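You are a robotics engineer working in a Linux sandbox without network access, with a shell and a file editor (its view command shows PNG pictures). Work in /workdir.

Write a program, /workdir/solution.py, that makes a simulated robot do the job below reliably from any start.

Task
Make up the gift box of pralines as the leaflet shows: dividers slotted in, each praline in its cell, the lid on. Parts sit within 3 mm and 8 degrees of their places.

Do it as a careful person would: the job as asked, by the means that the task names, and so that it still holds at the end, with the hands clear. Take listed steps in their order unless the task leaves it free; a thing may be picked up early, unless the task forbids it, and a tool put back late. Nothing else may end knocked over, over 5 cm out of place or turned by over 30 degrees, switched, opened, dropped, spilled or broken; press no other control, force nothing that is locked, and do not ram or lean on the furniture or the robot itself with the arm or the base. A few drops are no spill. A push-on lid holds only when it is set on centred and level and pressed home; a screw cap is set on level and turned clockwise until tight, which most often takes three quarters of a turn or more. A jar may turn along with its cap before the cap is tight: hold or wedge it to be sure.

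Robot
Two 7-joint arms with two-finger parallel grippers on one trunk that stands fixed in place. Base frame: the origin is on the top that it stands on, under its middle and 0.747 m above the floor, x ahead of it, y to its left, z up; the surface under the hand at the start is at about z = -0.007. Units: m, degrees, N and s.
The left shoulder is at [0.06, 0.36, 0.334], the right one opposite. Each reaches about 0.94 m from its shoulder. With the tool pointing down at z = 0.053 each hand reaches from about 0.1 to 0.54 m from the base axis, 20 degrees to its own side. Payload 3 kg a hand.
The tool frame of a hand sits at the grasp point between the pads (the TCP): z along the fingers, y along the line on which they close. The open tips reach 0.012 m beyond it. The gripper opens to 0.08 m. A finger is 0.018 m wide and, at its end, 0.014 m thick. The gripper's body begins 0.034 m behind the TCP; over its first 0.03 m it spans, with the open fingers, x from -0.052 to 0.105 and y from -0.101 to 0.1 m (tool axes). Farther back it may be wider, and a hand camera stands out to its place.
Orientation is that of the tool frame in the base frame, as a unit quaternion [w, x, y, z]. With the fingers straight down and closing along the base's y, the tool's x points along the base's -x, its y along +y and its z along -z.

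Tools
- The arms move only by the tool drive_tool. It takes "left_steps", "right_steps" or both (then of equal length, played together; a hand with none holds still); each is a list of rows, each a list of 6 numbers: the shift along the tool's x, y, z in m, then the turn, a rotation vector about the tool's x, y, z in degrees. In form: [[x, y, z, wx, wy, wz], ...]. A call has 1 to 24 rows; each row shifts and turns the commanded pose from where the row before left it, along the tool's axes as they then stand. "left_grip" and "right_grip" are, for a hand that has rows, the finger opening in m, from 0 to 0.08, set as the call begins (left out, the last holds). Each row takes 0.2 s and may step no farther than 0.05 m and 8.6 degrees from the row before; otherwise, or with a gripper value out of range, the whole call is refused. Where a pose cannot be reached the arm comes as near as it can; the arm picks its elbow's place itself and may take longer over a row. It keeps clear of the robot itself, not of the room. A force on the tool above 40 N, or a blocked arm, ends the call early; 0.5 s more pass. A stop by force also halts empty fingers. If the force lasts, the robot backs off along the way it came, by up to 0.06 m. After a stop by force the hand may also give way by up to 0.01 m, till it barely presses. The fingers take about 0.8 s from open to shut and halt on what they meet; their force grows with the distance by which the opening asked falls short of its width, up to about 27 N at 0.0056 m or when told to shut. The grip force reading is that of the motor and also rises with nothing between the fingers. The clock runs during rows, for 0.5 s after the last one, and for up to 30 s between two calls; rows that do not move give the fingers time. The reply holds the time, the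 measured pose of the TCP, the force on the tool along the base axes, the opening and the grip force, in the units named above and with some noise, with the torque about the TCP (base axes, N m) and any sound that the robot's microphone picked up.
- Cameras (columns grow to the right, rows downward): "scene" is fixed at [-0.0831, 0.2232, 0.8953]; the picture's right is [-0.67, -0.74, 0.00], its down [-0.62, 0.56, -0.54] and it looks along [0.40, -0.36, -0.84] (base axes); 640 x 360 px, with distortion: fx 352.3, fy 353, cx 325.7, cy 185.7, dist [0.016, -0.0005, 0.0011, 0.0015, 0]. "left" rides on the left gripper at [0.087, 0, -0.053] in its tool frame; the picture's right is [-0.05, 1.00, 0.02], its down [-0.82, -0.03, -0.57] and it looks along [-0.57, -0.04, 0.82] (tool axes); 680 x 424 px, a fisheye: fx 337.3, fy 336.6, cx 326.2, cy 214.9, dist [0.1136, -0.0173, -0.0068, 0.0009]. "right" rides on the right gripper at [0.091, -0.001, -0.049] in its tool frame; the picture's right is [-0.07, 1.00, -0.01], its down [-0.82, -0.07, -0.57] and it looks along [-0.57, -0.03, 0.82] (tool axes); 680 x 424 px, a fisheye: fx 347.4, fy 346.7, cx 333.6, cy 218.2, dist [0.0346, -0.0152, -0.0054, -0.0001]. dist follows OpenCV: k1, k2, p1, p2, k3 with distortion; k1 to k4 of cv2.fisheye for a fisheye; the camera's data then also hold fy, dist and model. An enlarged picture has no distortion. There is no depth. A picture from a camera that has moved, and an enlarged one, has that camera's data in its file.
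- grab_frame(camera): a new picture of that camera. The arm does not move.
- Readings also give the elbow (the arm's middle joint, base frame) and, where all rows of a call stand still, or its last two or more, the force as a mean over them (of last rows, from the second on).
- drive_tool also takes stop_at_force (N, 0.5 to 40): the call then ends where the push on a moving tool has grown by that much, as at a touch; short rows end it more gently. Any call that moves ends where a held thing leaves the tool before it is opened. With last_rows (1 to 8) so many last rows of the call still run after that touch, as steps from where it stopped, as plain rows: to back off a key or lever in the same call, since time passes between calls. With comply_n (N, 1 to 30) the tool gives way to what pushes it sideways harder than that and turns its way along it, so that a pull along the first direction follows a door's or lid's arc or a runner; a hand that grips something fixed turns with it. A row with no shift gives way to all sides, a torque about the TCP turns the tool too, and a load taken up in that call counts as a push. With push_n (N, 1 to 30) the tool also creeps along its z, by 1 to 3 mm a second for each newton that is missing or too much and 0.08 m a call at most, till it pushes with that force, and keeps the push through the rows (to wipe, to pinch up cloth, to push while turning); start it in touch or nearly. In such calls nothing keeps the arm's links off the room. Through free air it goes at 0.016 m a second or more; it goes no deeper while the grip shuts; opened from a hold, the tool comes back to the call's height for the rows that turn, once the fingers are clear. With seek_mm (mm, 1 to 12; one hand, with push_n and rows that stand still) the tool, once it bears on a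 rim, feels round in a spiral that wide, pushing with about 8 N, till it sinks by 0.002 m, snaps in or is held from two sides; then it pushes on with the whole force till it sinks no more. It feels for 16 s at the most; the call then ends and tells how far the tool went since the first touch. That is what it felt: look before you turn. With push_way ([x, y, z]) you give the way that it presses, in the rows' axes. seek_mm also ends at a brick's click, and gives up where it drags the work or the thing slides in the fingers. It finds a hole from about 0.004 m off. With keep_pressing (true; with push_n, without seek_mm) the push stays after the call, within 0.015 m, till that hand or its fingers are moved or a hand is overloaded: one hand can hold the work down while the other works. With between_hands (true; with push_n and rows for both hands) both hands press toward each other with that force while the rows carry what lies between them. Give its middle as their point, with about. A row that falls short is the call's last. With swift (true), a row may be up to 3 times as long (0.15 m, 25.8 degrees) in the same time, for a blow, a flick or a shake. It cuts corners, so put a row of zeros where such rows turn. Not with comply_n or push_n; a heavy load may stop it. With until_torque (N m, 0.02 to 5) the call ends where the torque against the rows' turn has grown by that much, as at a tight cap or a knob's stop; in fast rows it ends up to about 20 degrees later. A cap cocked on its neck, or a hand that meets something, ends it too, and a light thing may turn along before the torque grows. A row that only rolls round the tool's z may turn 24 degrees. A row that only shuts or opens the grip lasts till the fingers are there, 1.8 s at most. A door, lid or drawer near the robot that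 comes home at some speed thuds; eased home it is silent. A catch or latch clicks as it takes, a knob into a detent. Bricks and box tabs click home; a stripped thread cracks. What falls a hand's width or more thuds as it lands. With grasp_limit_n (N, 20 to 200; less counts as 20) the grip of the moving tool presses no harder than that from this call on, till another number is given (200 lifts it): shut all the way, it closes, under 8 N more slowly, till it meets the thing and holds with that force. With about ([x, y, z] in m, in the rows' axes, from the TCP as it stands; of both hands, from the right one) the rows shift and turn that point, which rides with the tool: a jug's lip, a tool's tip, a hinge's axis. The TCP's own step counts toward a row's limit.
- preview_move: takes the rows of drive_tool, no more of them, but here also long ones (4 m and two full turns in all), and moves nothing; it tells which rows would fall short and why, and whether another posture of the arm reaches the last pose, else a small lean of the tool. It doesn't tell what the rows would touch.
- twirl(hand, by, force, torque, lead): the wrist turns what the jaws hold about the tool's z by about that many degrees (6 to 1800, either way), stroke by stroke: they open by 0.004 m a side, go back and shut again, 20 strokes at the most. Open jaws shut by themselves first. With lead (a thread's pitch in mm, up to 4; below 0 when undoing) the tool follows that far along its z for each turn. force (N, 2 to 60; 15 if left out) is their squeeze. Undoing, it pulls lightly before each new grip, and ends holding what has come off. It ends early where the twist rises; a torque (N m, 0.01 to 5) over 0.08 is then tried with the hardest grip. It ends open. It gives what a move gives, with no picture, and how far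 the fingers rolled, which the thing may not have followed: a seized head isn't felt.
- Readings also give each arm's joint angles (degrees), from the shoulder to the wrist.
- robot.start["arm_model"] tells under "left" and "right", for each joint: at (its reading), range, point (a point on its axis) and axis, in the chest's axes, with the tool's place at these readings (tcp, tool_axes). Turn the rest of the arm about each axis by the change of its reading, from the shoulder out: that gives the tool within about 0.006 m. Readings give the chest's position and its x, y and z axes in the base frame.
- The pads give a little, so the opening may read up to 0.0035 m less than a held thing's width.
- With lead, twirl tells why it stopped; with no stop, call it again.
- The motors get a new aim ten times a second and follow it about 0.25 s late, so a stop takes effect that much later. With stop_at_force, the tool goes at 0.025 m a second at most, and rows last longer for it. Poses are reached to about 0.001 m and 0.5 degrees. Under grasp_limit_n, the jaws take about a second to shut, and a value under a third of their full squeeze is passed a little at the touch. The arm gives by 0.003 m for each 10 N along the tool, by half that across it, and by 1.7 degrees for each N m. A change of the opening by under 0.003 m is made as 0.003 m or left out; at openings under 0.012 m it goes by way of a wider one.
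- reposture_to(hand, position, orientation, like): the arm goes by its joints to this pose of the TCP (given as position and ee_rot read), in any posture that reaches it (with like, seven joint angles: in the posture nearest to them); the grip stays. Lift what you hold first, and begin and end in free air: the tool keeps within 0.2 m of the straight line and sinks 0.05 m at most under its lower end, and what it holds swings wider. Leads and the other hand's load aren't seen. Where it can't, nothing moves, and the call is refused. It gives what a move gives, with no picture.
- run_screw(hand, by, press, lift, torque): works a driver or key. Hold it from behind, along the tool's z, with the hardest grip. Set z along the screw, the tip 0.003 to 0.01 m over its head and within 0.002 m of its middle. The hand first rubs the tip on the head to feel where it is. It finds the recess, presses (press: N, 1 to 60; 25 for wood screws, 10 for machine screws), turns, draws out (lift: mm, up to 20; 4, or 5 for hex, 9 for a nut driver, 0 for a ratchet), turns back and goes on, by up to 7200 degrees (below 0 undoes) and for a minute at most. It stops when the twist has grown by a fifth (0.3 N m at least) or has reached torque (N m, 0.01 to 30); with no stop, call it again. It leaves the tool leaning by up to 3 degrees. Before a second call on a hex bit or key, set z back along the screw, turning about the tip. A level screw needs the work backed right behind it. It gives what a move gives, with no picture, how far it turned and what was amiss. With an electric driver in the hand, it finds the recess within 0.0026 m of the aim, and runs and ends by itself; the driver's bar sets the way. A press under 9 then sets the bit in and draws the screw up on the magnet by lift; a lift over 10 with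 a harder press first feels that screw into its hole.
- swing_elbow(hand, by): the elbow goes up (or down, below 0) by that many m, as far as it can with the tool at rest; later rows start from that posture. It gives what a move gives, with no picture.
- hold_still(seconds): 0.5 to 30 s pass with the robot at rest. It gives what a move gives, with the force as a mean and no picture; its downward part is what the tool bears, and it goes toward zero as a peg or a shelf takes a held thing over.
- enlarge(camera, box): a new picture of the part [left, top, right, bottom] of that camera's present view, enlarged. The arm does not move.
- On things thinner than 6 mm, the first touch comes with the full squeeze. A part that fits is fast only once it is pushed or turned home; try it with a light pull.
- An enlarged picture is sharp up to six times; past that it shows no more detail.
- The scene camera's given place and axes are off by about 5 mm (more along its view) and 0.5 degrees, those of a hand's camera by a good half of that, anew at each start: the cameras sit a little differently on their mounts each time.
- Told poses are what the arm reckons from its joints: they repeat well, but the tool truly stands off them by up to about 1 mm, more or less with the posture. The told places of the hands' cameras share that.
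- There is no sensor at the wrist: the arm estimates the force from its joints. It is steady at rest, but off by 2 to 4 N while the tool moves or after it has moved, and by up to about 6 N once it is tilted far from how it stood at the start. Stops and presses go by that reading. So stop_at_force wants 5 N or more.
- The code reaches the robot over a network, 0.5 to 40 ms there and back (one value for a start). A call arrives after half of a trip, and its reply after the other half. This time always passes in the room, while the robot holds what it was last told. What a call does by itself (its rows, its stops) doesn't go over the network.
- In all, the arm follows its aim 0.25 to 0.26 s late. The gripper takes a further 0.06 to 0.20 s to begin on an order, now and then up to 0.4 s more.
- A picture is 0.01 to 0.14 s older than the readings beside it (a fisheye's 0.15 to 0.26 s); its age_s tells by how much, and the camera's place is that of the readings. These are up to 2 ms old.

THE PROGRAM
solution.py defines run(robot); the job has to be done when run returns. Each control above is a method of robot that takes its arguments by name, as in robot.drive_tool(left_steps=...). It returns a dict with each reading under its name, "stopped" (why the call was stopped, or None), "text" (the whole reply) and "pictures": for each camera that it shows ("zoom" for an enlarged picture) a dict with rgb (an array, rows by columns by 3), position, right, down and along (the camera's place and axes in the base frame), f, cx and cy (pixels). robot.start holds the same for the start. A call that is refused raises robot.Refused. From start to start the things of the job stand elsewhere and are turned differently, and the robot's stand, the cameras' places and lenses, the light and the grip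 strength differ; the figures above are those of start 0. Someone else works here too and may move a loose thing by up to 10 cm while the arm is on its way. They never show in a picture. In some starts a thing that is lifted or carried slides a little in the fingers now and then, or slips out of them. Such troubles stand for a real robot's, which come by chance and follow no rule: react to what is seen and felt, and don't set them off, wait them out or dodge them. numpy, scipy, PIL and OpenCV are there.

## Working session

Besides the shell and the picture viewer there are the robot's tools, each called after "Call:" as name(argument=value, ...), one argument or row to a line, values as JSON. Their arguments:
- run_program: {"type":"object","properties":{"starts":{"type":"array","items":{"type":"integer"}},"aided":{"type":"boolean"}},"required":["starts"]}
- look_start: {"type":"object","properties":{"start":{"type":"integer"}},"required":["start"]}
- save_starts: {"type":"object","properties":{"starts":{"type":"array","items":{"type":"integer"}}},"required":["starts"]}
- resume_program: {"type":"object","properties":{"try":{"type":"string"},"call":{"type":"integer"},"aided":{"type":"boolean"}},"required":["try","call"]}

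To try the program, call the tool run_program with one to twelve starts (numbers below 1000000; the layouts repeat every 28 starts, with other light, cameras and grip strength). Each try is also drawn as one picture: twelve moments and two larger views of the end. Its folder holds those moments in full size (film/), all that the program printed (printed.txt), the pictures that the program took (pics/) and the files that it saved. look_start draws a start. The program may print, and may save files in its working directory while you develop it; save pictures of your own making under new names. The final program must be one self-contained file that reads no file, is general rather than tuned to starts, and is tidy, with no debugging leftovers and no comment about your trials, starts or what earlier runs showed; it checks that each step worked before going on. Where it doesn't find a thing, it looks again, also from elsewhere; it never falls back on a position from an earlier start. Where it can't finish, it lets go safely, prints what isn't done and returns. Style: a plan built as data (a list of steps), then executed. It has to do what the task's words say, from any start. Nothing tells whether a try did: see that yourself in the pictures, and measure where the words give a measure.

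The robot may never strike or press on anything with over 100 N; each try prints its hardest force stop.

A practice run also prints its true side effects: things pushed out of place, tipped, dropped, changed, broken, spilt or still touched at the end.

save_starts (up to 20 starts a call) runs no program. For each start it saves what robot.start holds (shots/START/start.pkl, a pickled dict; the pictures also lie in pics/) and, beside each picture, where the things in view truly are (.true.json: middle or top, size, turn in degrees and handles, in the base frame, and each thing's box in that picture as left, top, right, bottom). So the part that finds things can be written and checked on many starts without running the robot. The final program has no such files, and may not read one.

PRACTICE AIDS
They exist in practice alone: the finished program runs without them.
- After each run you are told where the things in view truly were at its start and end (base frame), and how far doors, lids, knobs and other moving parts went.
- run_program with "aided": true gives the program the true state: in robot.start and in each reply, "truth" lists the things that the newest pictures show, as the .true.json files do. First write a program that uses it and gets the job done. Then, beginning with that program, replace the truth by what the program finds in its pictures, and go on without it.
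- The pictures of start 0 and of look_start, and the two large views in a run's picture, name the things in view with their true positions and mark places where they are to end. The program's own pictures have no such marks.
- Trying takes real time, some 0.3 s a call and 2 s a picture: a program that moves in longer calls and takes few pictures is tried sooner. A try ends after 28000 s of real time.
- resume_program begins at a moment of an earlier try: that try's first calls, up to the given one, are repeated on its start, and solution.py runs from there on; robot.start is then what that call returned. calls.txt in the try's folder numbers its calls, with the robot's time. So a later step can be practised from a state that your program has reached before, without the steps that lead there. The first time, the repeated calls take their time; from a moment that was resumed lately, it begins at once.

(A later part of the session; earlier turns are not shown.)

View /workdir/v/sc0.png

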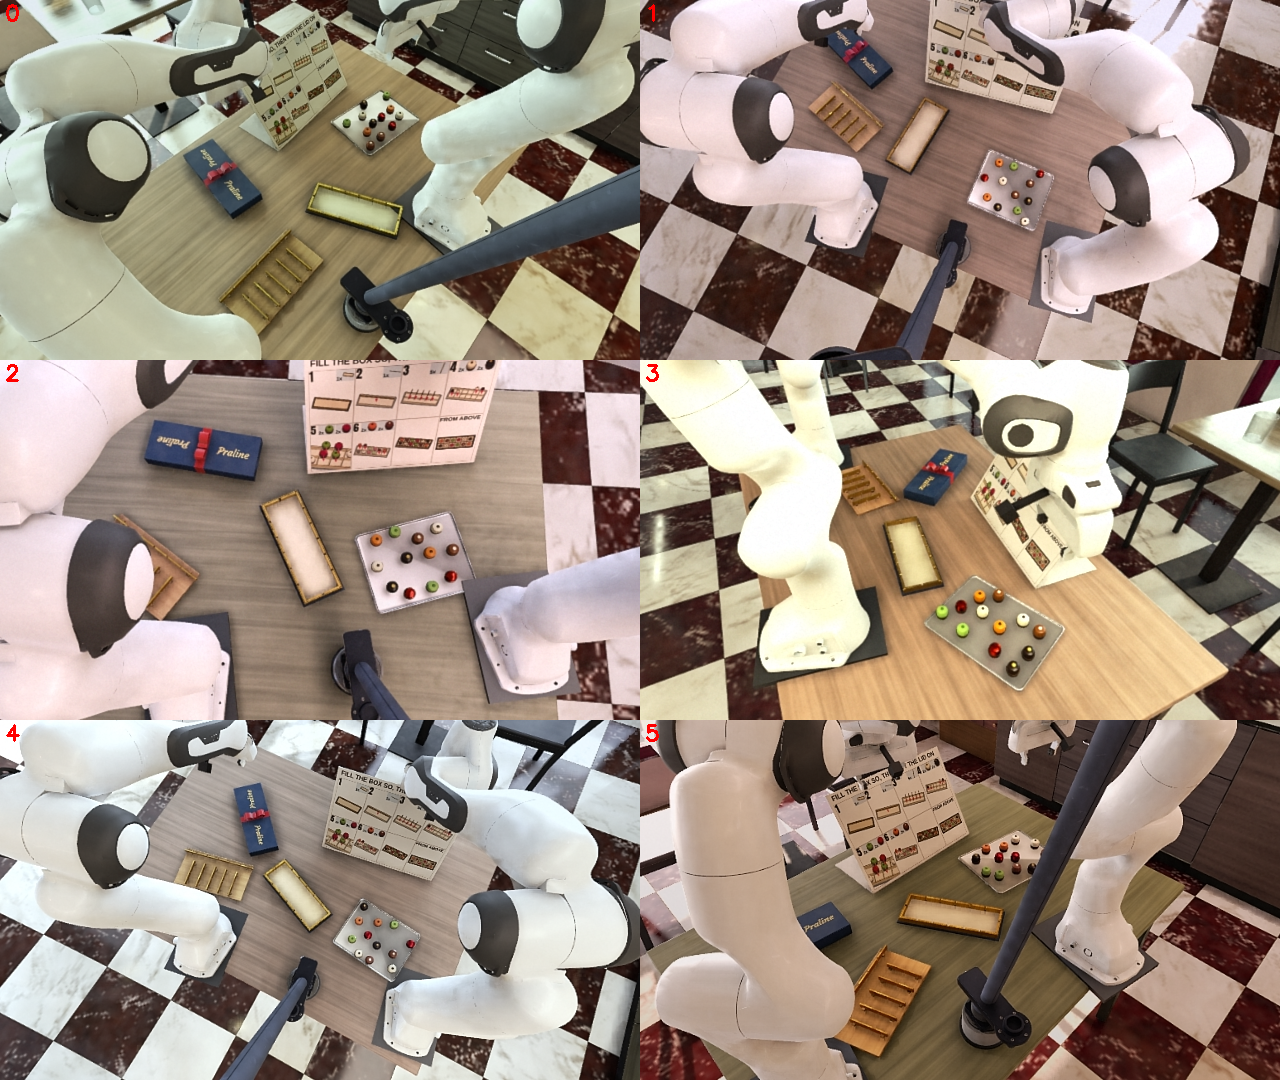

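View /workdir/v/sc6.png

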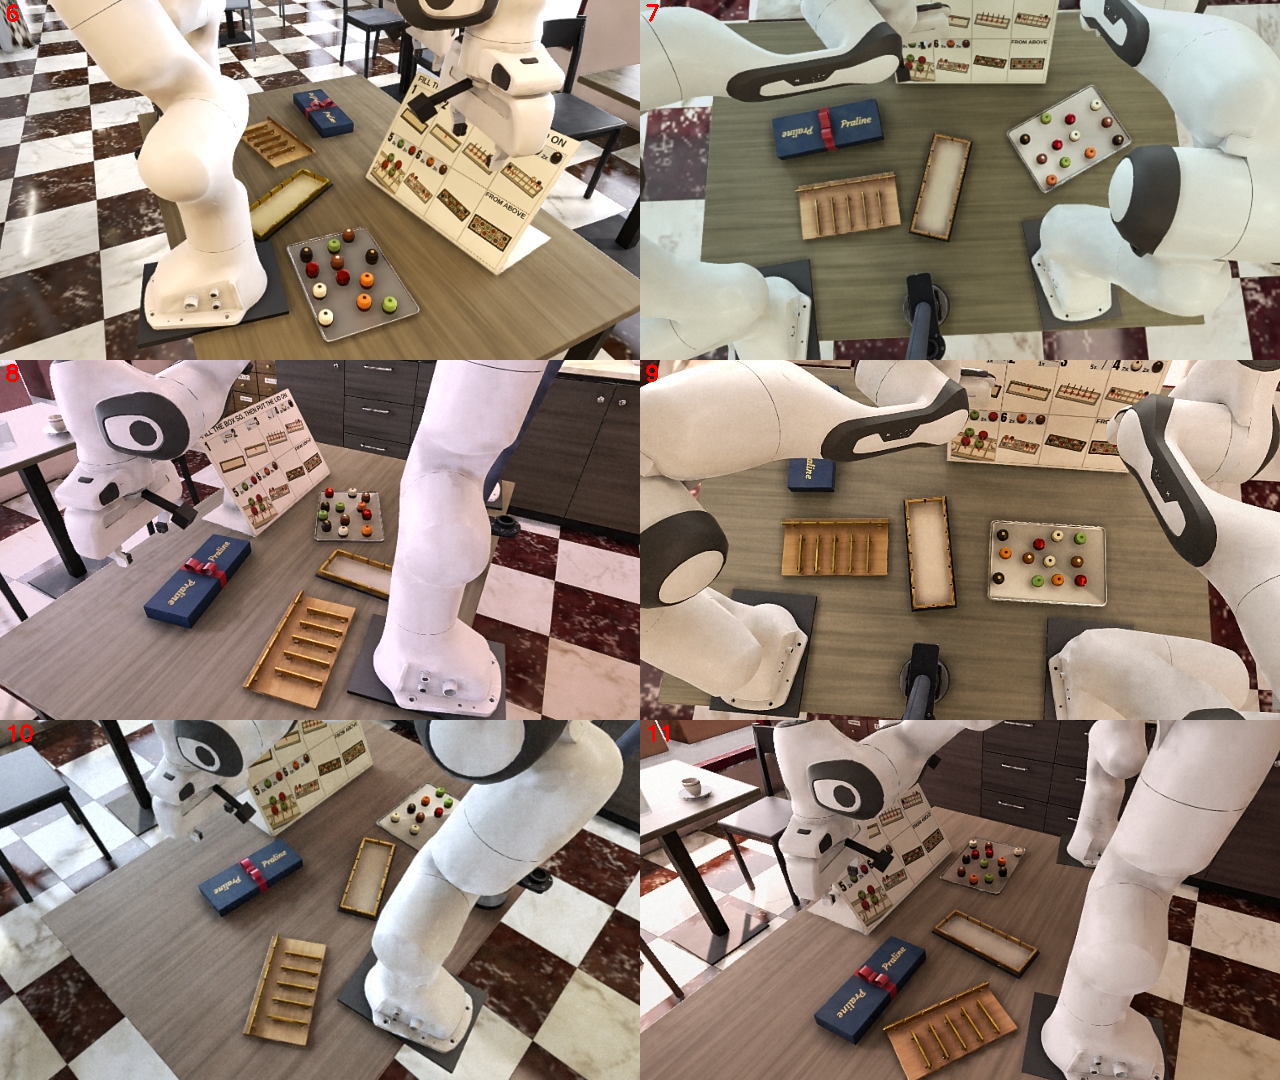

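View /workdir/v/sc12.png

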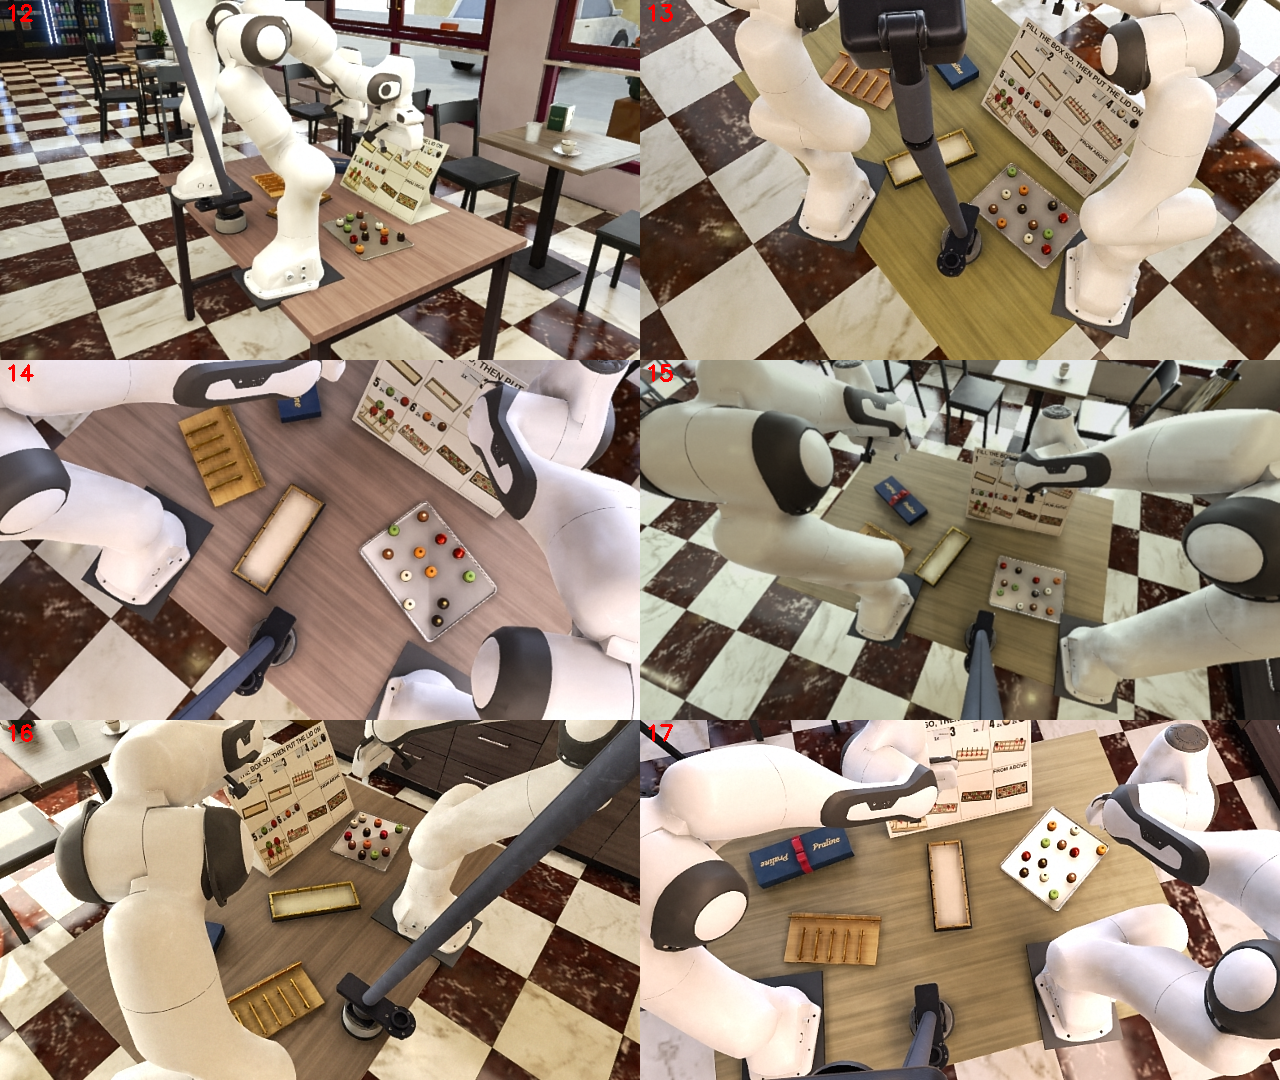

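View /workdir/v/sc18.png

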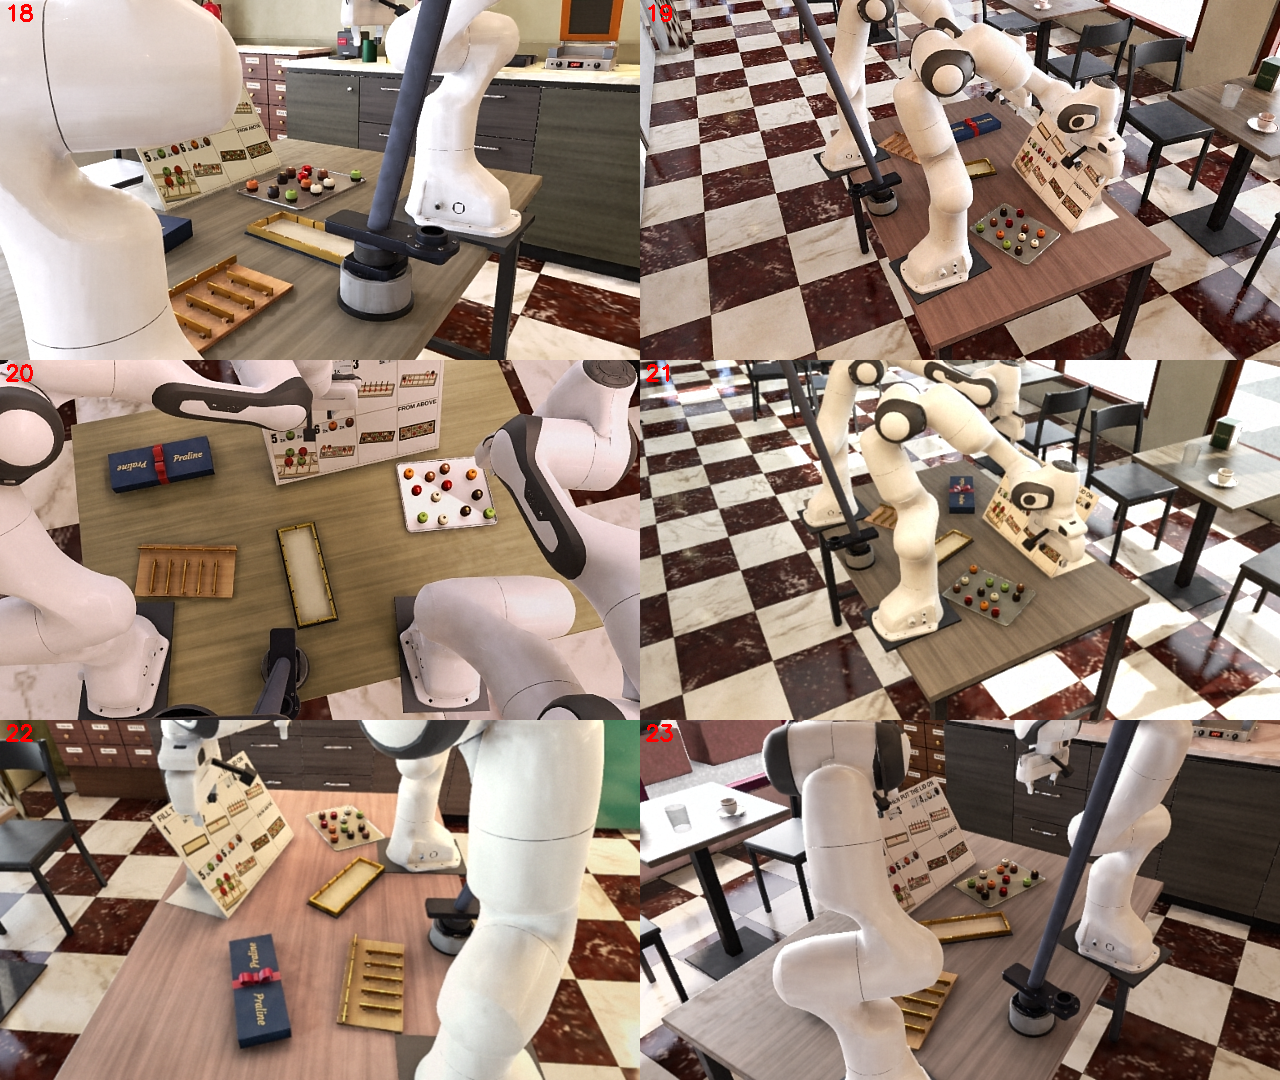

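View /workdir/v/sc24.png

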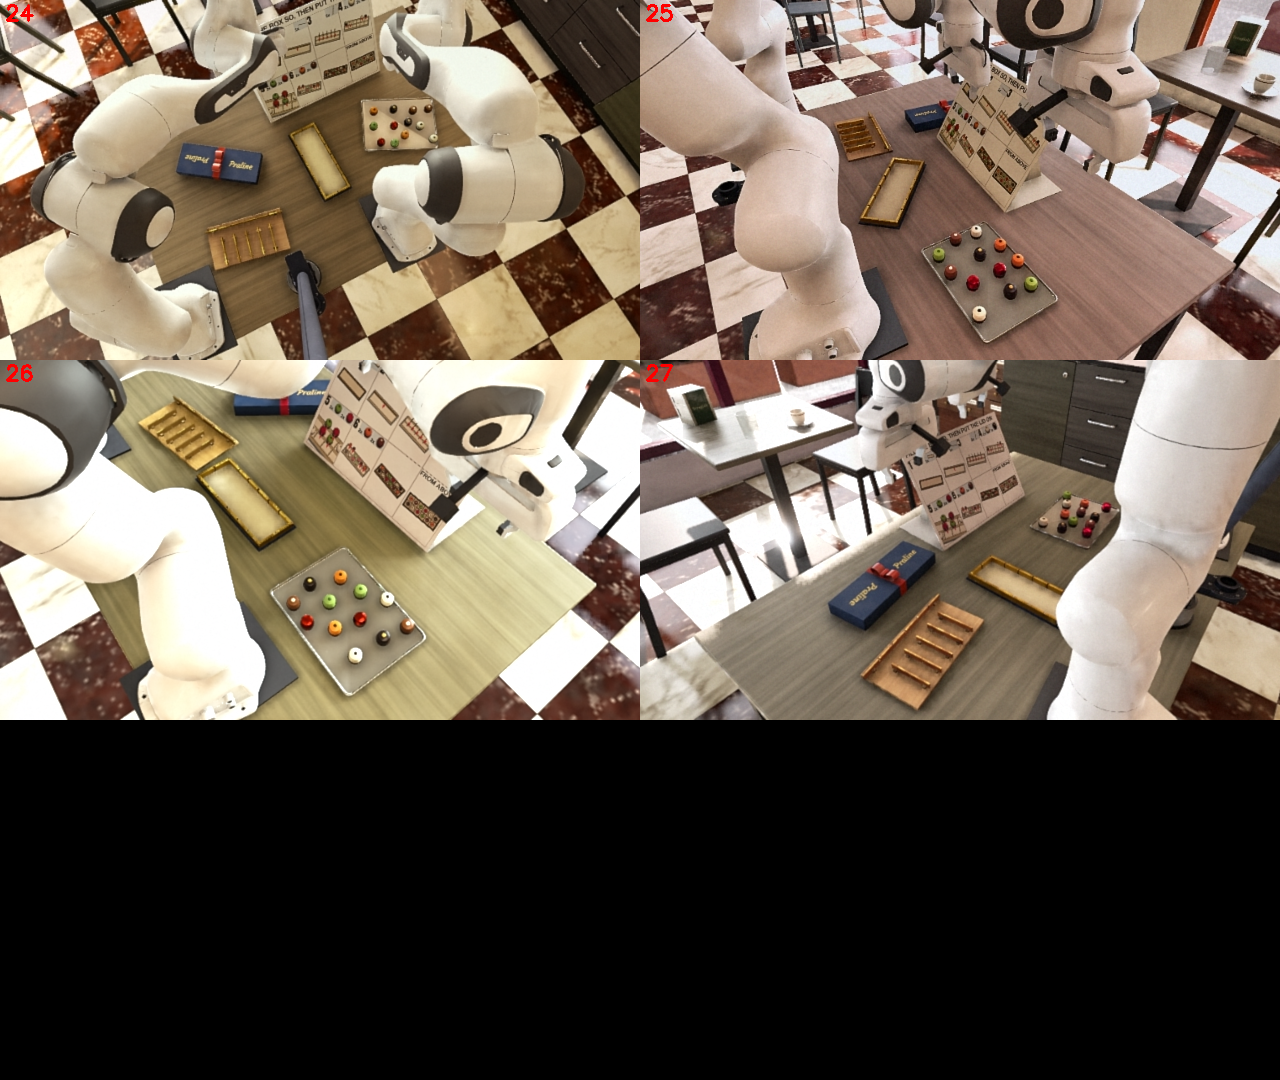

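```bash
cd /workdir; mkdir -p dev; cat > dev/base.py <<'EOF'
import numpy as np, cv2, pickle
from scipy.spatial.transform import Rotation as Rot

def quat_R(q): return Rot.from_quat([q[1],q[2],q[3],q[0]]).as_matrix()
def R_quat(R):
    q=Rot.from_matrix(R).as_quat(); return [q[3],q[0],q[1],q[2]]
def Rz(d): return Rot.from_euler('z',d,degrees=True).as_matrix()
def Ry(d): return Rot.from_euler('y',d,degrees=True).as_matrix()
DOWN=np.diag([-1.,1,-1])
def down(yaw=0,pitch=0): return Rz(yaw)@Ry(-pitch)@DOWN

class Arm:
    def __init__(s,robot,name):
        s.r=robot; s.n=name; s.last=robot.start
        s.p=np.array(robot.start[name+'_position']); s.R=quat_R(robot.start[name+'_ee_rot'])
        pic=robot.start['pictures'][name]
        s.cp=s.R.T@(pic['position']-s.p); s.cR=s.R.T@np.array([pic['right'],pic['down'],pic['along']]).T
    def go(s,p,R=None,step=0.04,turn=8,**kw):
        p=np.array(p,float); R=s.R if R is None else R
        rv=Rot.from_matrix(s.R.T@R).as_rotvec(degrees=True)
        n=int(max(1,np.ceil(np.linalg.norm(p-s.p)/step),np.ceil(np.linalg.norm(rv)/turn)))
        rows=[];Rc=s.R;d=(p-s.p)/n
        for i in range(n):
            rows.append([*map(float,Rc.T@d),*map(float,rv/n)]); Rc=Rc@Rot.from_rotvec(rv/n,degrees=True).as_matrix()
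        if 'grip' in kw: kw[s.n+'_grip']=kw.pop('grip')
        for i in range(0,n,24):
            r=s.r.drive_tool(**{s.n+'_steps':rows[i:i+24]},**kw)
            if r['stopped']: break
        s.last=r; s.p=p; s.R=R
        m=np.array(r[s.n+'_position'])
        print(s.n,'go',p.round(4),'err',((m-p)*1000).round(1),r['stopped'],r[s.n+'_joint angles'],list(r.get('pictures',{})))
        if r['stopped'] or np.linalg.norm(m-p)>0.004:
            print(r['text']); s.p=m; s.R=quat_R(r[s.n+'_ee_rot'])
        return r
    def aim(s,target,dist,R):
        along=R@s.cR[:,2]
        return np.array(target)-along*dist-R@s.cp
EOF
cat dev/base.py > solution.py; cat >> solution.py <<'EOF'
def run(robot):
    L=Arm(robot,'left'); Rr=Arm(robot,'right')
    T=robot.start['truth']; print(T)
    T=T['things'] if isinstance(T,dict) and 'things' in T else T
    box=[t for t in T if t['name']=='long praline box'][0]
    sh=[t for t in T if t['name']=='short gold divider']
    lg=[t for t in T if t['name']=='long gold divider'][0]
    r=L.go([0.45,0.2,0.35]); print(r['text']); print(r.keys())
    Rr.go([0.35,-0.3,0.3])
    R=down(0,20)
    Rr.go([0.42,-0.28,0.25],R)
    r=robot.grab_frame(camera='right'); print(r['text']); print(r.get('truth'))
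    for b in ([140,0,540,250],[140,170,540,420]):
        r=robot.enlarge(camera='right',box=b); print(r['text'],{k:(v if k!='rgb' else v.shape) for k,v in r['pictures']['zoom'].items()})
    R=down(0,0)
    Rr.go(Rr.aim([0.41,-0.45,0.01],0.2,R),R)
    r=robot.grab_frame(camera='right')
    r=robot.enlarge(camera='right',box=[240,140,440,290])
    Rr.go([0.4,-0.5,0.3])
    R=down(-60,0)
    L.go(L.aim(box['centre'],0.3,R),R)
    r=robot.grab_frame(camera='left')
    r=robot.enlarge(camera='left',box=[140,100,540,330])
    r=robot.enlarge(camera='left',box=[140,130,340,290])
    R=down(0,0)
    L.go(L.aim(sh[2]['centre']+np.array([0.03,0,0]),0.25,R),R)
    r=robot.grab_frame(camera='left')
    r=robot.enlarge(camera='left',box=[100,80,580,350])
    r=robot.enlarge(camera='left',box=[240,130,440,290])
    L.go(L.aim([0.48,0.05,0.02],0.3,R),R)
    r=robot.grab_frame(camera='left'); print(r.get('truth'))
    r=robot.enlarge(camera='left',box=[140,80,540,350])
EOF
```

```text
(no output)
```

Call:
run_program(
  starts=[0],
  aided=true,
)

```text
start 0: the program ran to its end; ended at 16 s after 21 calls; force stops 0; side effects: none; picture: runs/003_start0/film.png
truly, at the start (base frame, m): long praline box middle [0.217, -0.178, 0.001], turned -150.0 degrees; long gold divider middle [0.267, 0.132, 0.007], turned -82.0 degrees; short gold divider middle [0.183, 0.201, 0.007], turned -82.0 degrees; short gold divider middle [0.188, 0.161, 0.007], turned -82.0 degrees; short gold divider middle [0.194, 0.122, 0.007], turned -82.0 degrees; short gold divider middle [0.199, 0.083, 0.007], turned -82.0 degrees; short gold divider middle [0.205, 0.044, 0.007], turned -82.0 degrees; dark praline middle [0.41, -0.453, 0.01], turned -1.0 degrees; white praline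 middle [0.374, -0.546, 0.01], turned 64.0 degrees; cherry praline middle [0.411, -0.496, 0.01], turned 139.0 degrees; pistachio praline middle [0.469, -0.386, 0.01], turned -80.0 degrees; milk praline middle [0.348, -0.377, 0.01], turned -45.0 degrees; orange praline middle [0.396, -0.41, 0.01], turned 72.0 degrees; dark praline middle [0.492, -0.492, 0.01], turned -128.0 degrees; white praline middle [0.457, -0.45, 0.01], turned 145.0 degrees; cherry praline middle [0.359, -0.493, 0.01], turned 165.0 degrees
truly, at the end (base frame, m): long praline box middle [0.217, -0.178, 0.001], turned -150.0 degrees; long gold divider middle [0.267, 0.132, 0.007], turned -82.0 degrees; short gold divider middle [0.183, 0.201, 0.007], turned -82.0 degrees; short gold divider middle [0.188, 0.161, 0.007], turned -82.0 degrees; short gold divider middle [0.194, 0.122, 0.007], turned -82.0 degrees; short gold divider middle [0.199, 0.083, 0.007], turned -82.0 degrees; short gold divider middle [0.205, 0.044, 0.007], turned -82.0 degrees; dark praline middle [0.41, -0.453, 0.01], turned -1.0 degrees; white praline middle [0.374, -0.546, 0.01], turned 64.0 degrees; cherry praline middle [0.411, -0.496, 0.01], turned 139.0 degrees; pistachio praline middle [0.469, -0.386, 0.01], turned -80.0 degrees; milk praline middle [0.348, -0.377, 0.01], turned -45.0 degrees; orange praline middle [0.396, -0.41, 0.01], turned 72.0 degrees; dark praline middle [0.492, -0.492, 0.01], turned -128.0 degrees; white praline middle [0.457, -0.45, 0.01], turned 145.0 degrees; cherry praline middle [0.359, -0.493, 0.01], turned 165.0 degrees
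 about the tool's z of: [240.0, 0.0]
chest position: [0.0001, 0.0, 0.334]
chest axes: [[1.0, 0.0, 0.0], [0.0, 1.0, 0.0], [0.0, 0.0, 1.0]]
[{'name': 'long praline box', 'centre': [0.217, -0.178, 0.001], 'size': [0.272, 0.106, 0.018], 'yaw': -150.0, 'tilt': 0, 'foot_top_z': [-0.007, 0.01]}, {'name': 'long gold divider', 'centre': [0.267, 0.132, 0.007], 'size': [0.256, 0.003, 0.014], 'yaw': -82.0, 'tilt': 0, 'foot_top_z': [0.0, 0.014]}, {'name': 'short gold divider', 'centre': [0.183, 0.201, 0.007], 'size': [0.003, 0.09, 0.014], 'yaw': -82.0, 'tilt': 0, 'foot_top_z': [0.0, 0.014]}, {'name': 'short gold divider', 'centre': [0.188, 0.161, 0.007], 'size': [0.003, 0.09, 0.014], 'yaw': -82.0, 'tilt': 0, 'foot_top_z': [0.0, 0.014]}, {'name': 'short gold divider', 'centre': [0.194, 0.122, 0.007], 'size': [0.003, 0.09, 0.014], 'yaw': -82.0, 'tilt': 0, 'foot_top_z': [0.0, 0.014]}, {'name': 'short gold divider', 'centre': [0.199, 0.083, 0.007], 'size': [0.003, 0.09, 0.014], 'yaw': -82.0, 'tilt': 0, 'foot_top_z': [0.0, 0.014]}, {'name': 'short gold divider', 'centre': [0.205, 0.044, 0.007], 'size': [0.003, 0.09, 0.014], 'yaw': -82.0, 'tilt': 0, 'foot_top_z': [0.0, 0.014]}, {'name': 'dark praline', 'centre': [0.41, -0.453, 0.01], 'size': [0.029, 0.029, 0.027], 'yaw': -1.0, 'tilt': 0, 'foot_top_z': [-0.003, 0.024]}, {'name': 'white praline', 'centre': [0.374, -0.546, 0.01], 'size': [0.029, 0.029, 0.027], 'yaw': 64.0, 'tilt': 0, 'foot_top_z': [-0.003, 0.024]}, {'name': 'cherry praline', 'centre': [0.411, -0.496, 0.01], 'size': [0.029, 0.029, 0.027], 'yaw': 139.0, 'tilt': 0, 'foot_top_z': [-0.003, 0.024]}, {'name': 'pistachio praline', 'centre': [0.469, -0.386, 0.01], 'size': [0.029, 0.029, 0.027], 'yaw': -80.0, 'tilt': 0, 'foot_top_z': [-0.003, 0.024]}, {'name': 'milk praline', 'centre':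 [0.348, -0.377, 0.01], 'size': [0.029, 0.029, 0.027], 'yaw': -45.0, 'tilt': 0, 'foot_top_z': [-0.003, 0.024]}, {'name': 'orange praline', 'centre': [0.396, -0.41, 0.01], 'size': [0.029, 0.029, 0.027], 'yaw': 72.0, 'tilt': 0, 'foot_top_z': [-0.003, 0.024]}, {'name': 'dark praline', 'centre': [0.492, -0.492, 0.01], 'size': [0.029, 0.029, 0.027], 'yaw': -128.0, 'tilt': 0, 'foot_top_z': [-0.003, 0.024]}, {'name': 'white praline', 'centre': [0.457, -0.45, 0.01], 'size': [0.029, 0.029, 0.027], 'yaw': 145.0, 'tilt': 0, 'foot_top_z': [-0.003, 0.024]}, {'name': 'cherry praline', 'centre': [0.359, -0.493, 0.01], 'size': [0.029, 0.029, 0.027], 'yaw': 165.0, 'tilt': 0, 'foot_top_z': [-0.003, 0.024]}]
```

```bash
cd /workdir; ls -R runs/003_start0; cut -c1-420 runs/003_start0/printed.txt | head -150; cat runs/003_start0/calls.txt | cut -c1-200
```

```text
runs/003_start0:
calls.txt
film
film.png
pics
printed.txt
solution.py

runs/003_start0/film:
00_0s.png
01_0s.png
02_5s.png
03_5s.png
04_5s.png
05_5s.png
06_12s.png
07_12s.png
08_12s.png
09_12s.png
10_16s.png
11_16s.png

runs/003_start0/pics:
000_left.json
000_left.png
000_right.json
000_right.png
000_scene.json
000_scene.png
005_right.json
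005_right.png
006_zoom.json
006_zoom.png
007_zoom.json
007_zoom.png
009_right.json
009_right.png
010_zoom.json
010_zoom.png
014_left.json
014_left.png
015_zoom.json
015_zoom.png
016_zoom.json
016_zoom.png
018_left.json
018_left.png
019_zoom.json
019_zoom.png
020_zoom.json
020_zoom.png
022_left.json
022_left.png
023_zoom.json
023_zoom.png
[{'name': 'long praline box', 'centre': [0.217, -0.178, 0.001], 'size': [0.272, 0.106, 0.018], 'yaw': -150.0, 'tilt': 0, 'foot_top_z': [-0.007, 0.01]}, {'name': 'long gold divider', 'centre': [0.267, 0.132, 0.007], 'size': [0.256, 0.003, 0.014], 'yaw': -82.0, 'tilt': 0, 'foot_top_z': [0.0, 0.014]}, {'name': 'short gold divider', 'centre': [0.183, 0.201, 0.007], 'size': [0.003, 0.09, 0.014], 'yaw': -82.0, 'tilt': 0, '
left go [0.45 0.2  0.35] err [-0.5  0.3 -0.3] None [-25.8, -32.1, 42.8, 139.1, 23.3, 67.1, 2.9] []
t: 2.3
left_position: [0.4495, 0.2003, 0.3497]
left_ee_rot: [0.003, 0.001, 1.0, -0.003]
left_force: [-0.1, 1.1, -1.7]
left_torque: [-0.14, 0.07, -0.15]
left_opening: 0.0799
left_finger_force: 0.1
left_joint angles: [-25.8, -32.1, 42.8, 139.1, 23.3, 67.1, 2.9]
left_elbow: [-0.0211, 0.2589, 0.6341]
right_position: [0.3997, -0.51, 0.2807]
right_ee_rot: [0.0, 0.0, 1.0, 0.0]
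right_force: [0.1, 1.0, -0.7]
right_torque: [-0.08, -0.01, 0.01]
right_opening: 0.0799
right_finger_force: 0.1
right_joint angles: [-25.1, -27.6, 1.3, 154.5, 0.8, 53.1, -24.4]
right_elbow: [-0.006, -0.3269, 0.652]
left joints allow a turn about the tool's z of: [230.0, -150.0]
chest position: [0.0, 0.0, 0.334]
chest axes: [[1.0, 0.0001, 0.0], [-0.0001, 1.0, 0.0], [0.0, 0.0, 1.0]]
dict_keys(['stopped', 'text', 't', 'left_position', 'left_ee_rot', 'left_force', 'left_torque', 'left_opening', 'left_finger_force', 'left_joint angles', 'left_elbow', 'right_position', 'right_ee_rot', 'right_force', 'right_torque', 'right_opening', 'right_finger_force', 'right_joint angles', 'right_elbow', "left joints allow a turn about the tool's z of", 'chest position', 'chest axes', 'truth', 'pictures'])
right go [ 0.35 -0.3   0.3 ] err [-0.2  0.4 -0.3] None [-7.6, -48.4, 19.3, 163.4, 15.6, 64.2, -1.3] []
right go [ 0.42 -0.28  0.25] err [0.5 0.2 0.2] None [-6.5, -35.2, 26.4, 169.7, 21.4, 24.8, 0.1] []
taken
[{'name': 'long praline box', 'centre': [0.217, -0.178, 0.001], 'size': [0.272, 0.106, 0.018], 'yaw': -150.0, 'tilt': 0, 'foot_top_z': [-0.007, 0.01]}, {'name': 'long gold divider', 'centre': [0.267, 0.132, 0.007], 'size': [0.256, 0.003, 0.014], 'yaw': -82.0, 'tilt': 0, 'foot_top_z': [0.0, 0.014]}, {'name': 'short gold divider', 'centre': [0.183, 0.201, 0.007], 'size': [0.003, 0.09, 0.014], 'yaw': -82.0, 'tilt': 0, '
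1.30 times; it has an f, cx and cy of its own {'position': array([ 0.3173, -0.2817,  0.2657]), 'right': array([0.0677, 0.997 , 0.0366]), 'down': array([ 0.575 , -0.069 ,  0.8151]), 'along': array([ 0.8153, -0.0342, -0.578 ]), 'f': 451.0, 'cx': 325.6, 'cy': 504.3, 'age_s': 0.194, 'rgb': (680, 680, 3)}
1.33 times; it has an f, cx and cy of its own {'position': array([ 0.3172, -0.2816,  0.2657]), 'right': array([0.0676, 0.997 , 0.0367]), 'down': array([ 0.5748, -0.069 ,  0.8153]), 'along': array([ 0.8155, -0.034 , -0.5778]), 'f': 462.9, 'cx': 325.8, 'cy': 202.9, 'age_s': 0.191, 'rgb': (680, 680, 3)}
right go [ 0.3874 -0.4411  0.1244] err [-0.2  0.7 -0.8] None [-24.9, -8.9, 12.5, 167.4, 6.2, 21.6, -18.4] []
right go [ 0.4 -0.5  0.3] err [-0.8  0.4  0.4] None [-29.4, -30.3, 6.8, 153.3, 4.3, 57.1, -25.8] []
left go [ 0.1864 -0.0989  0.1953] err [-0.3  0.4  0.3] None [-15.2, -19.0, 90.8, 140.1, 28.7, 43.0, -5.9] []
left go [0.1688 0.1329 0.1604] err [ 0.2 -6.2  0.4] None [8.9, -91.3, 80.9, 173.8, 81.3, 92.2, 13.4] []
t: 14.5
left_position: [0.169, 0.1267, 0.1608]
left_ee_rot: [0.0, 0.015, 1.0, -0.002]
left_force: [0.3, -1.7, -0.3]
left_torque: [0.23, 0.14, -0.16]
left_opening: 0.0799
left_finger_force: 0.0
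left_joint angles: [8.9, -91.3, 80.9, 173.8, 81.3, 92.2, 13.4]
left_elbow: [-0.265, 0.3291, 0.34]
left hand out of reach, approached as far as the arm can: row 8 (row 8: joint 4 at its end (1 is at the shoulder); short by 0.006 m and 2.0 degrees)
right_position: [0.3994, -0.4993, 0.2999]
right_ee_rot: [-0.001, 0.0, 1.0, 0.003]
right_force: [-0.7, 1.1, -1.0]
right_torque: [-0.22, -0.14, -0.01]
right_opening: 0.0799
right_finger_force: 0.0
right_joint angles: [-29.3, -30.3, 6.8, 153.3, 4.3, 57.0, -25.8]
right_elbow: [-0.012, -0.308, 0.648]
left joints allow a turn about the tool's z of: [220.0, -100.0]
chest position: [0.0, 0.0, 0.334]
chest axes: [[1.0, 0.0, 0.0], [0.0, 1.0, 0.0], [0.0, 0.0, 1.0]]
left go [0.3962 0.063  0.2143] err [-91.3  26.4 -22.2] None [-27.9, -75.5, 78.2, 154.3, 72.9, 82.2, -3.0] []
t: 16.1
left_position: [0.3049, 0.0895, 0.1921]
left_ee_rot: [-0.002, 0.005, 1.0, 0.003]
left_force: [0.6, -0.4, 0.1]
left_torque: [0.1, 0.23, -0.1]
left_opening: 0.0799
left_finger_force: 0.1
left_joint angles: [-27.9, -75.5, 78.2, 154.3, 72.9, 82.2, -3.0]
left_elbow: [-0.169, 0.1472, 0.4289]
left hand out of reach, approached as far as the arm can: row 5 (row 5: the arm would meet the robot's body; short by 0.029 m and 0.0 degrees)
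right_position: [0.3994, -0.4994, 0.3]
right_ee_rot: [0.0, 0.0, 1.0, 0.002]
right_force: [0.0, 1.5, -1.5]
right_torque: [-0.24, -0.15, -0.01]
right_opening: 0.0799
right_finger_force: 0.1
right_joint angles: [-29.3, -30.3, 6.8, 153.3, 4.3, 57.0, -25.8]
right_elbow: [-0.012, -0.308, 0.648]
left joints allow a turn about the tool's z of: [240.0, 0.0]
chest position: [0.0001, 0.0, 0.334]
chest axes: [[1.0, 0.0, 0.0], [0.0, 1.0, 0.0], [0.0, 0.0, 1.0]]
[{'name': 'long praline box', 'centre': [0.217, -0.178, 0.001], 'size': [0.272, 0.106, 0.018], 'yaw': -150.0, 'tilt': 0, 'foot_top_z': [-0.007, 0.01]}, {'name': 'long gold divider', 'centre': [0.267, 0.132, 0.007], 'size': [0.256, 0.003, 0.014], 'yaw': -82.0, 'tilt': 0, 'foot_top_z': [0.0, 0.014]}, {'name': 'short gold divider', 'centre': [0.183, 0.201, 0.007], 'size': [0.003, 0.09, 0.014], 'yaw': -82.0, 'tilt': 0, '
1 2.3 s drive_tool
2 4.1 s drive_tool
3 5.2 s drive_tool
4 5.2 s grab_frame
5 5.3 s enlarge
6 5.3 s enlarge
7 7.1 s drive_tool
8 7.1 s grab_frame
9 7.1 s enlarge
10 8.8 s drive_tool
11 11.7 s drive_tool
12 11.8 s grab_frame
13 11.8 s enlarge
14 11.8 s enlarge
15 14.5 s drive_tool
16 14.5 s grab_frame
17 14.5 s enlarge
18 14.6 s enlarge
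19 16.1 s drive_tool
20 16.1 s grab_frame
21 16.2 s enlarge
```

View /workdir/runs/003_start0/film.png

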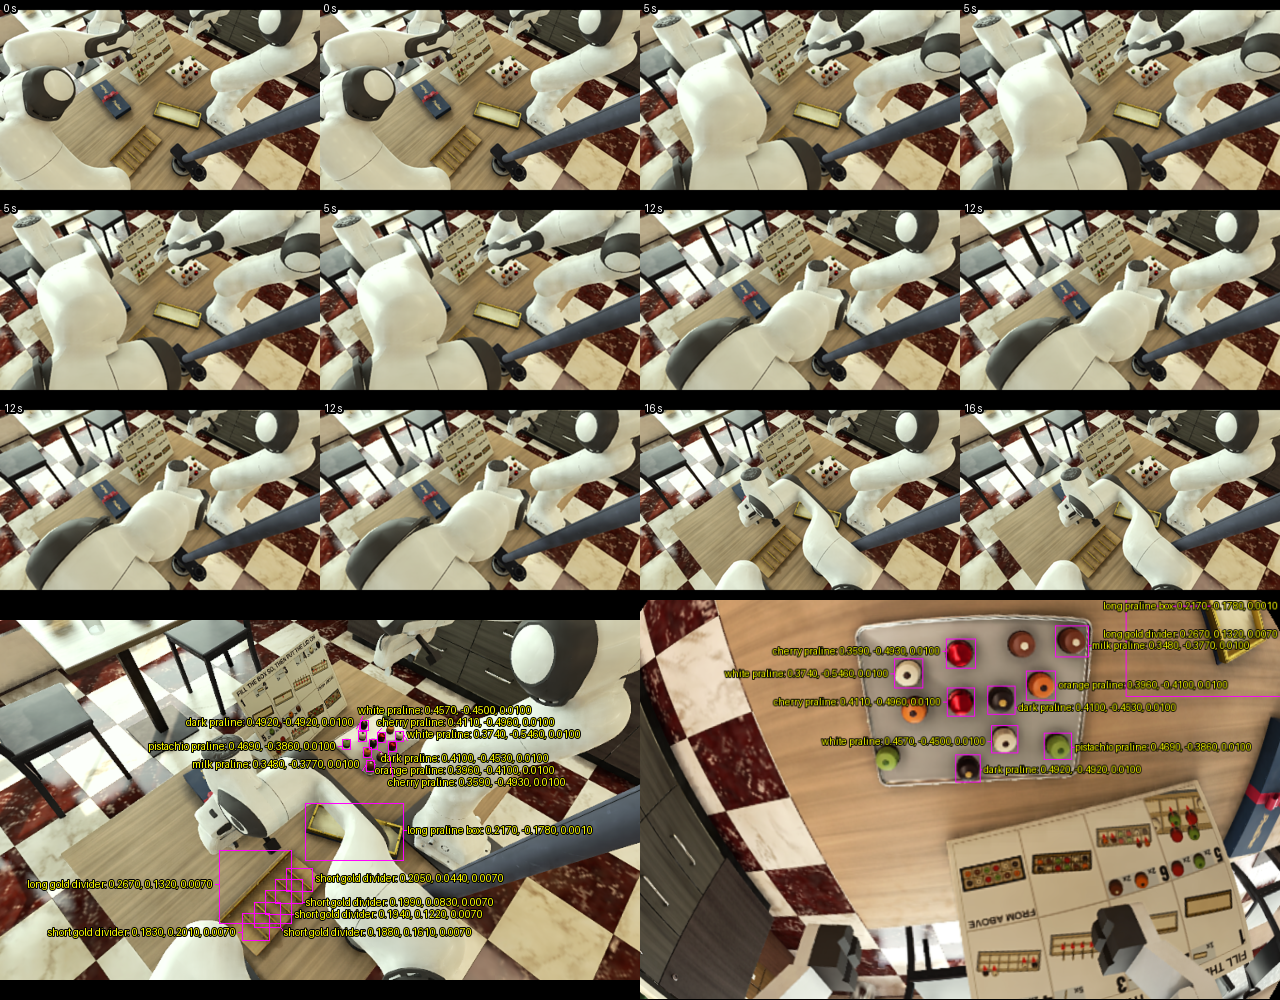

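```bash
cd /workdir; cat > dev/mont.py <<'EOF'
import sys,cv2,numpy as np
def mont(files,out,cols=2,rot=True,w=680,label=True):
    ims=[]
    for f in files:
        im=cv2.imread(f) if isinstance(f,str) else f
        if rot: im=im[::-1,::-1].copy()
        s=w/im.shape[1]; im=cv2.resize(im,None,fx=s,fy=s,interpolation=cv2.INTER_AREA if s<1 else cv2.INTER_CUBIC)[:,:w]
        if im.shape[1]<w: im=np.pad(im,((0,0),(0,w-im.shape[1]),(0,0)))
        if label and isinstance(f,str): cv2.putText(im,'/'.join(f.split('/')[-3::2]),(4,14),0,0.45,(0,0,255),1)
        ims.append(im)
    rows=[]
    for i in range(0,len(ims),cols):
        r=ims[i:i+cols]; h=max(x.shape[0] for x in r)
        r=[np.pad(x,((0,h-x.shape[0]),(0,0),(0,0))) for x in r]
        while len(r)<cols: r.append(np.zeros_like(r[0]))
        rows.append(np.hstack(r))
    cv2.imwrite(out,np.vstack(rows))
if __name__=='__main__':
    a=sys.argv[1:]; mont(a[4:],a[0],int(a[1]),a[3]=='r',int(a[2]))
EOF
P=runs/003_start0/pics; python3 dev/mont.py v/a.png 2 680 r $P/005_right.png $P/009_right.png $P/007_zoom.png $P/010_zoom.png;  python3 dev/mont.py v/b.png 2 680 r $P/015_zoom.png $P/016_zoom.png $P/019_zoom.png $P/020_zoom.png; python3 dev/mont.py v/c.png 2 680 r $P/022_left.png $P/023_zoom.png
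```

```text
(no output)
```

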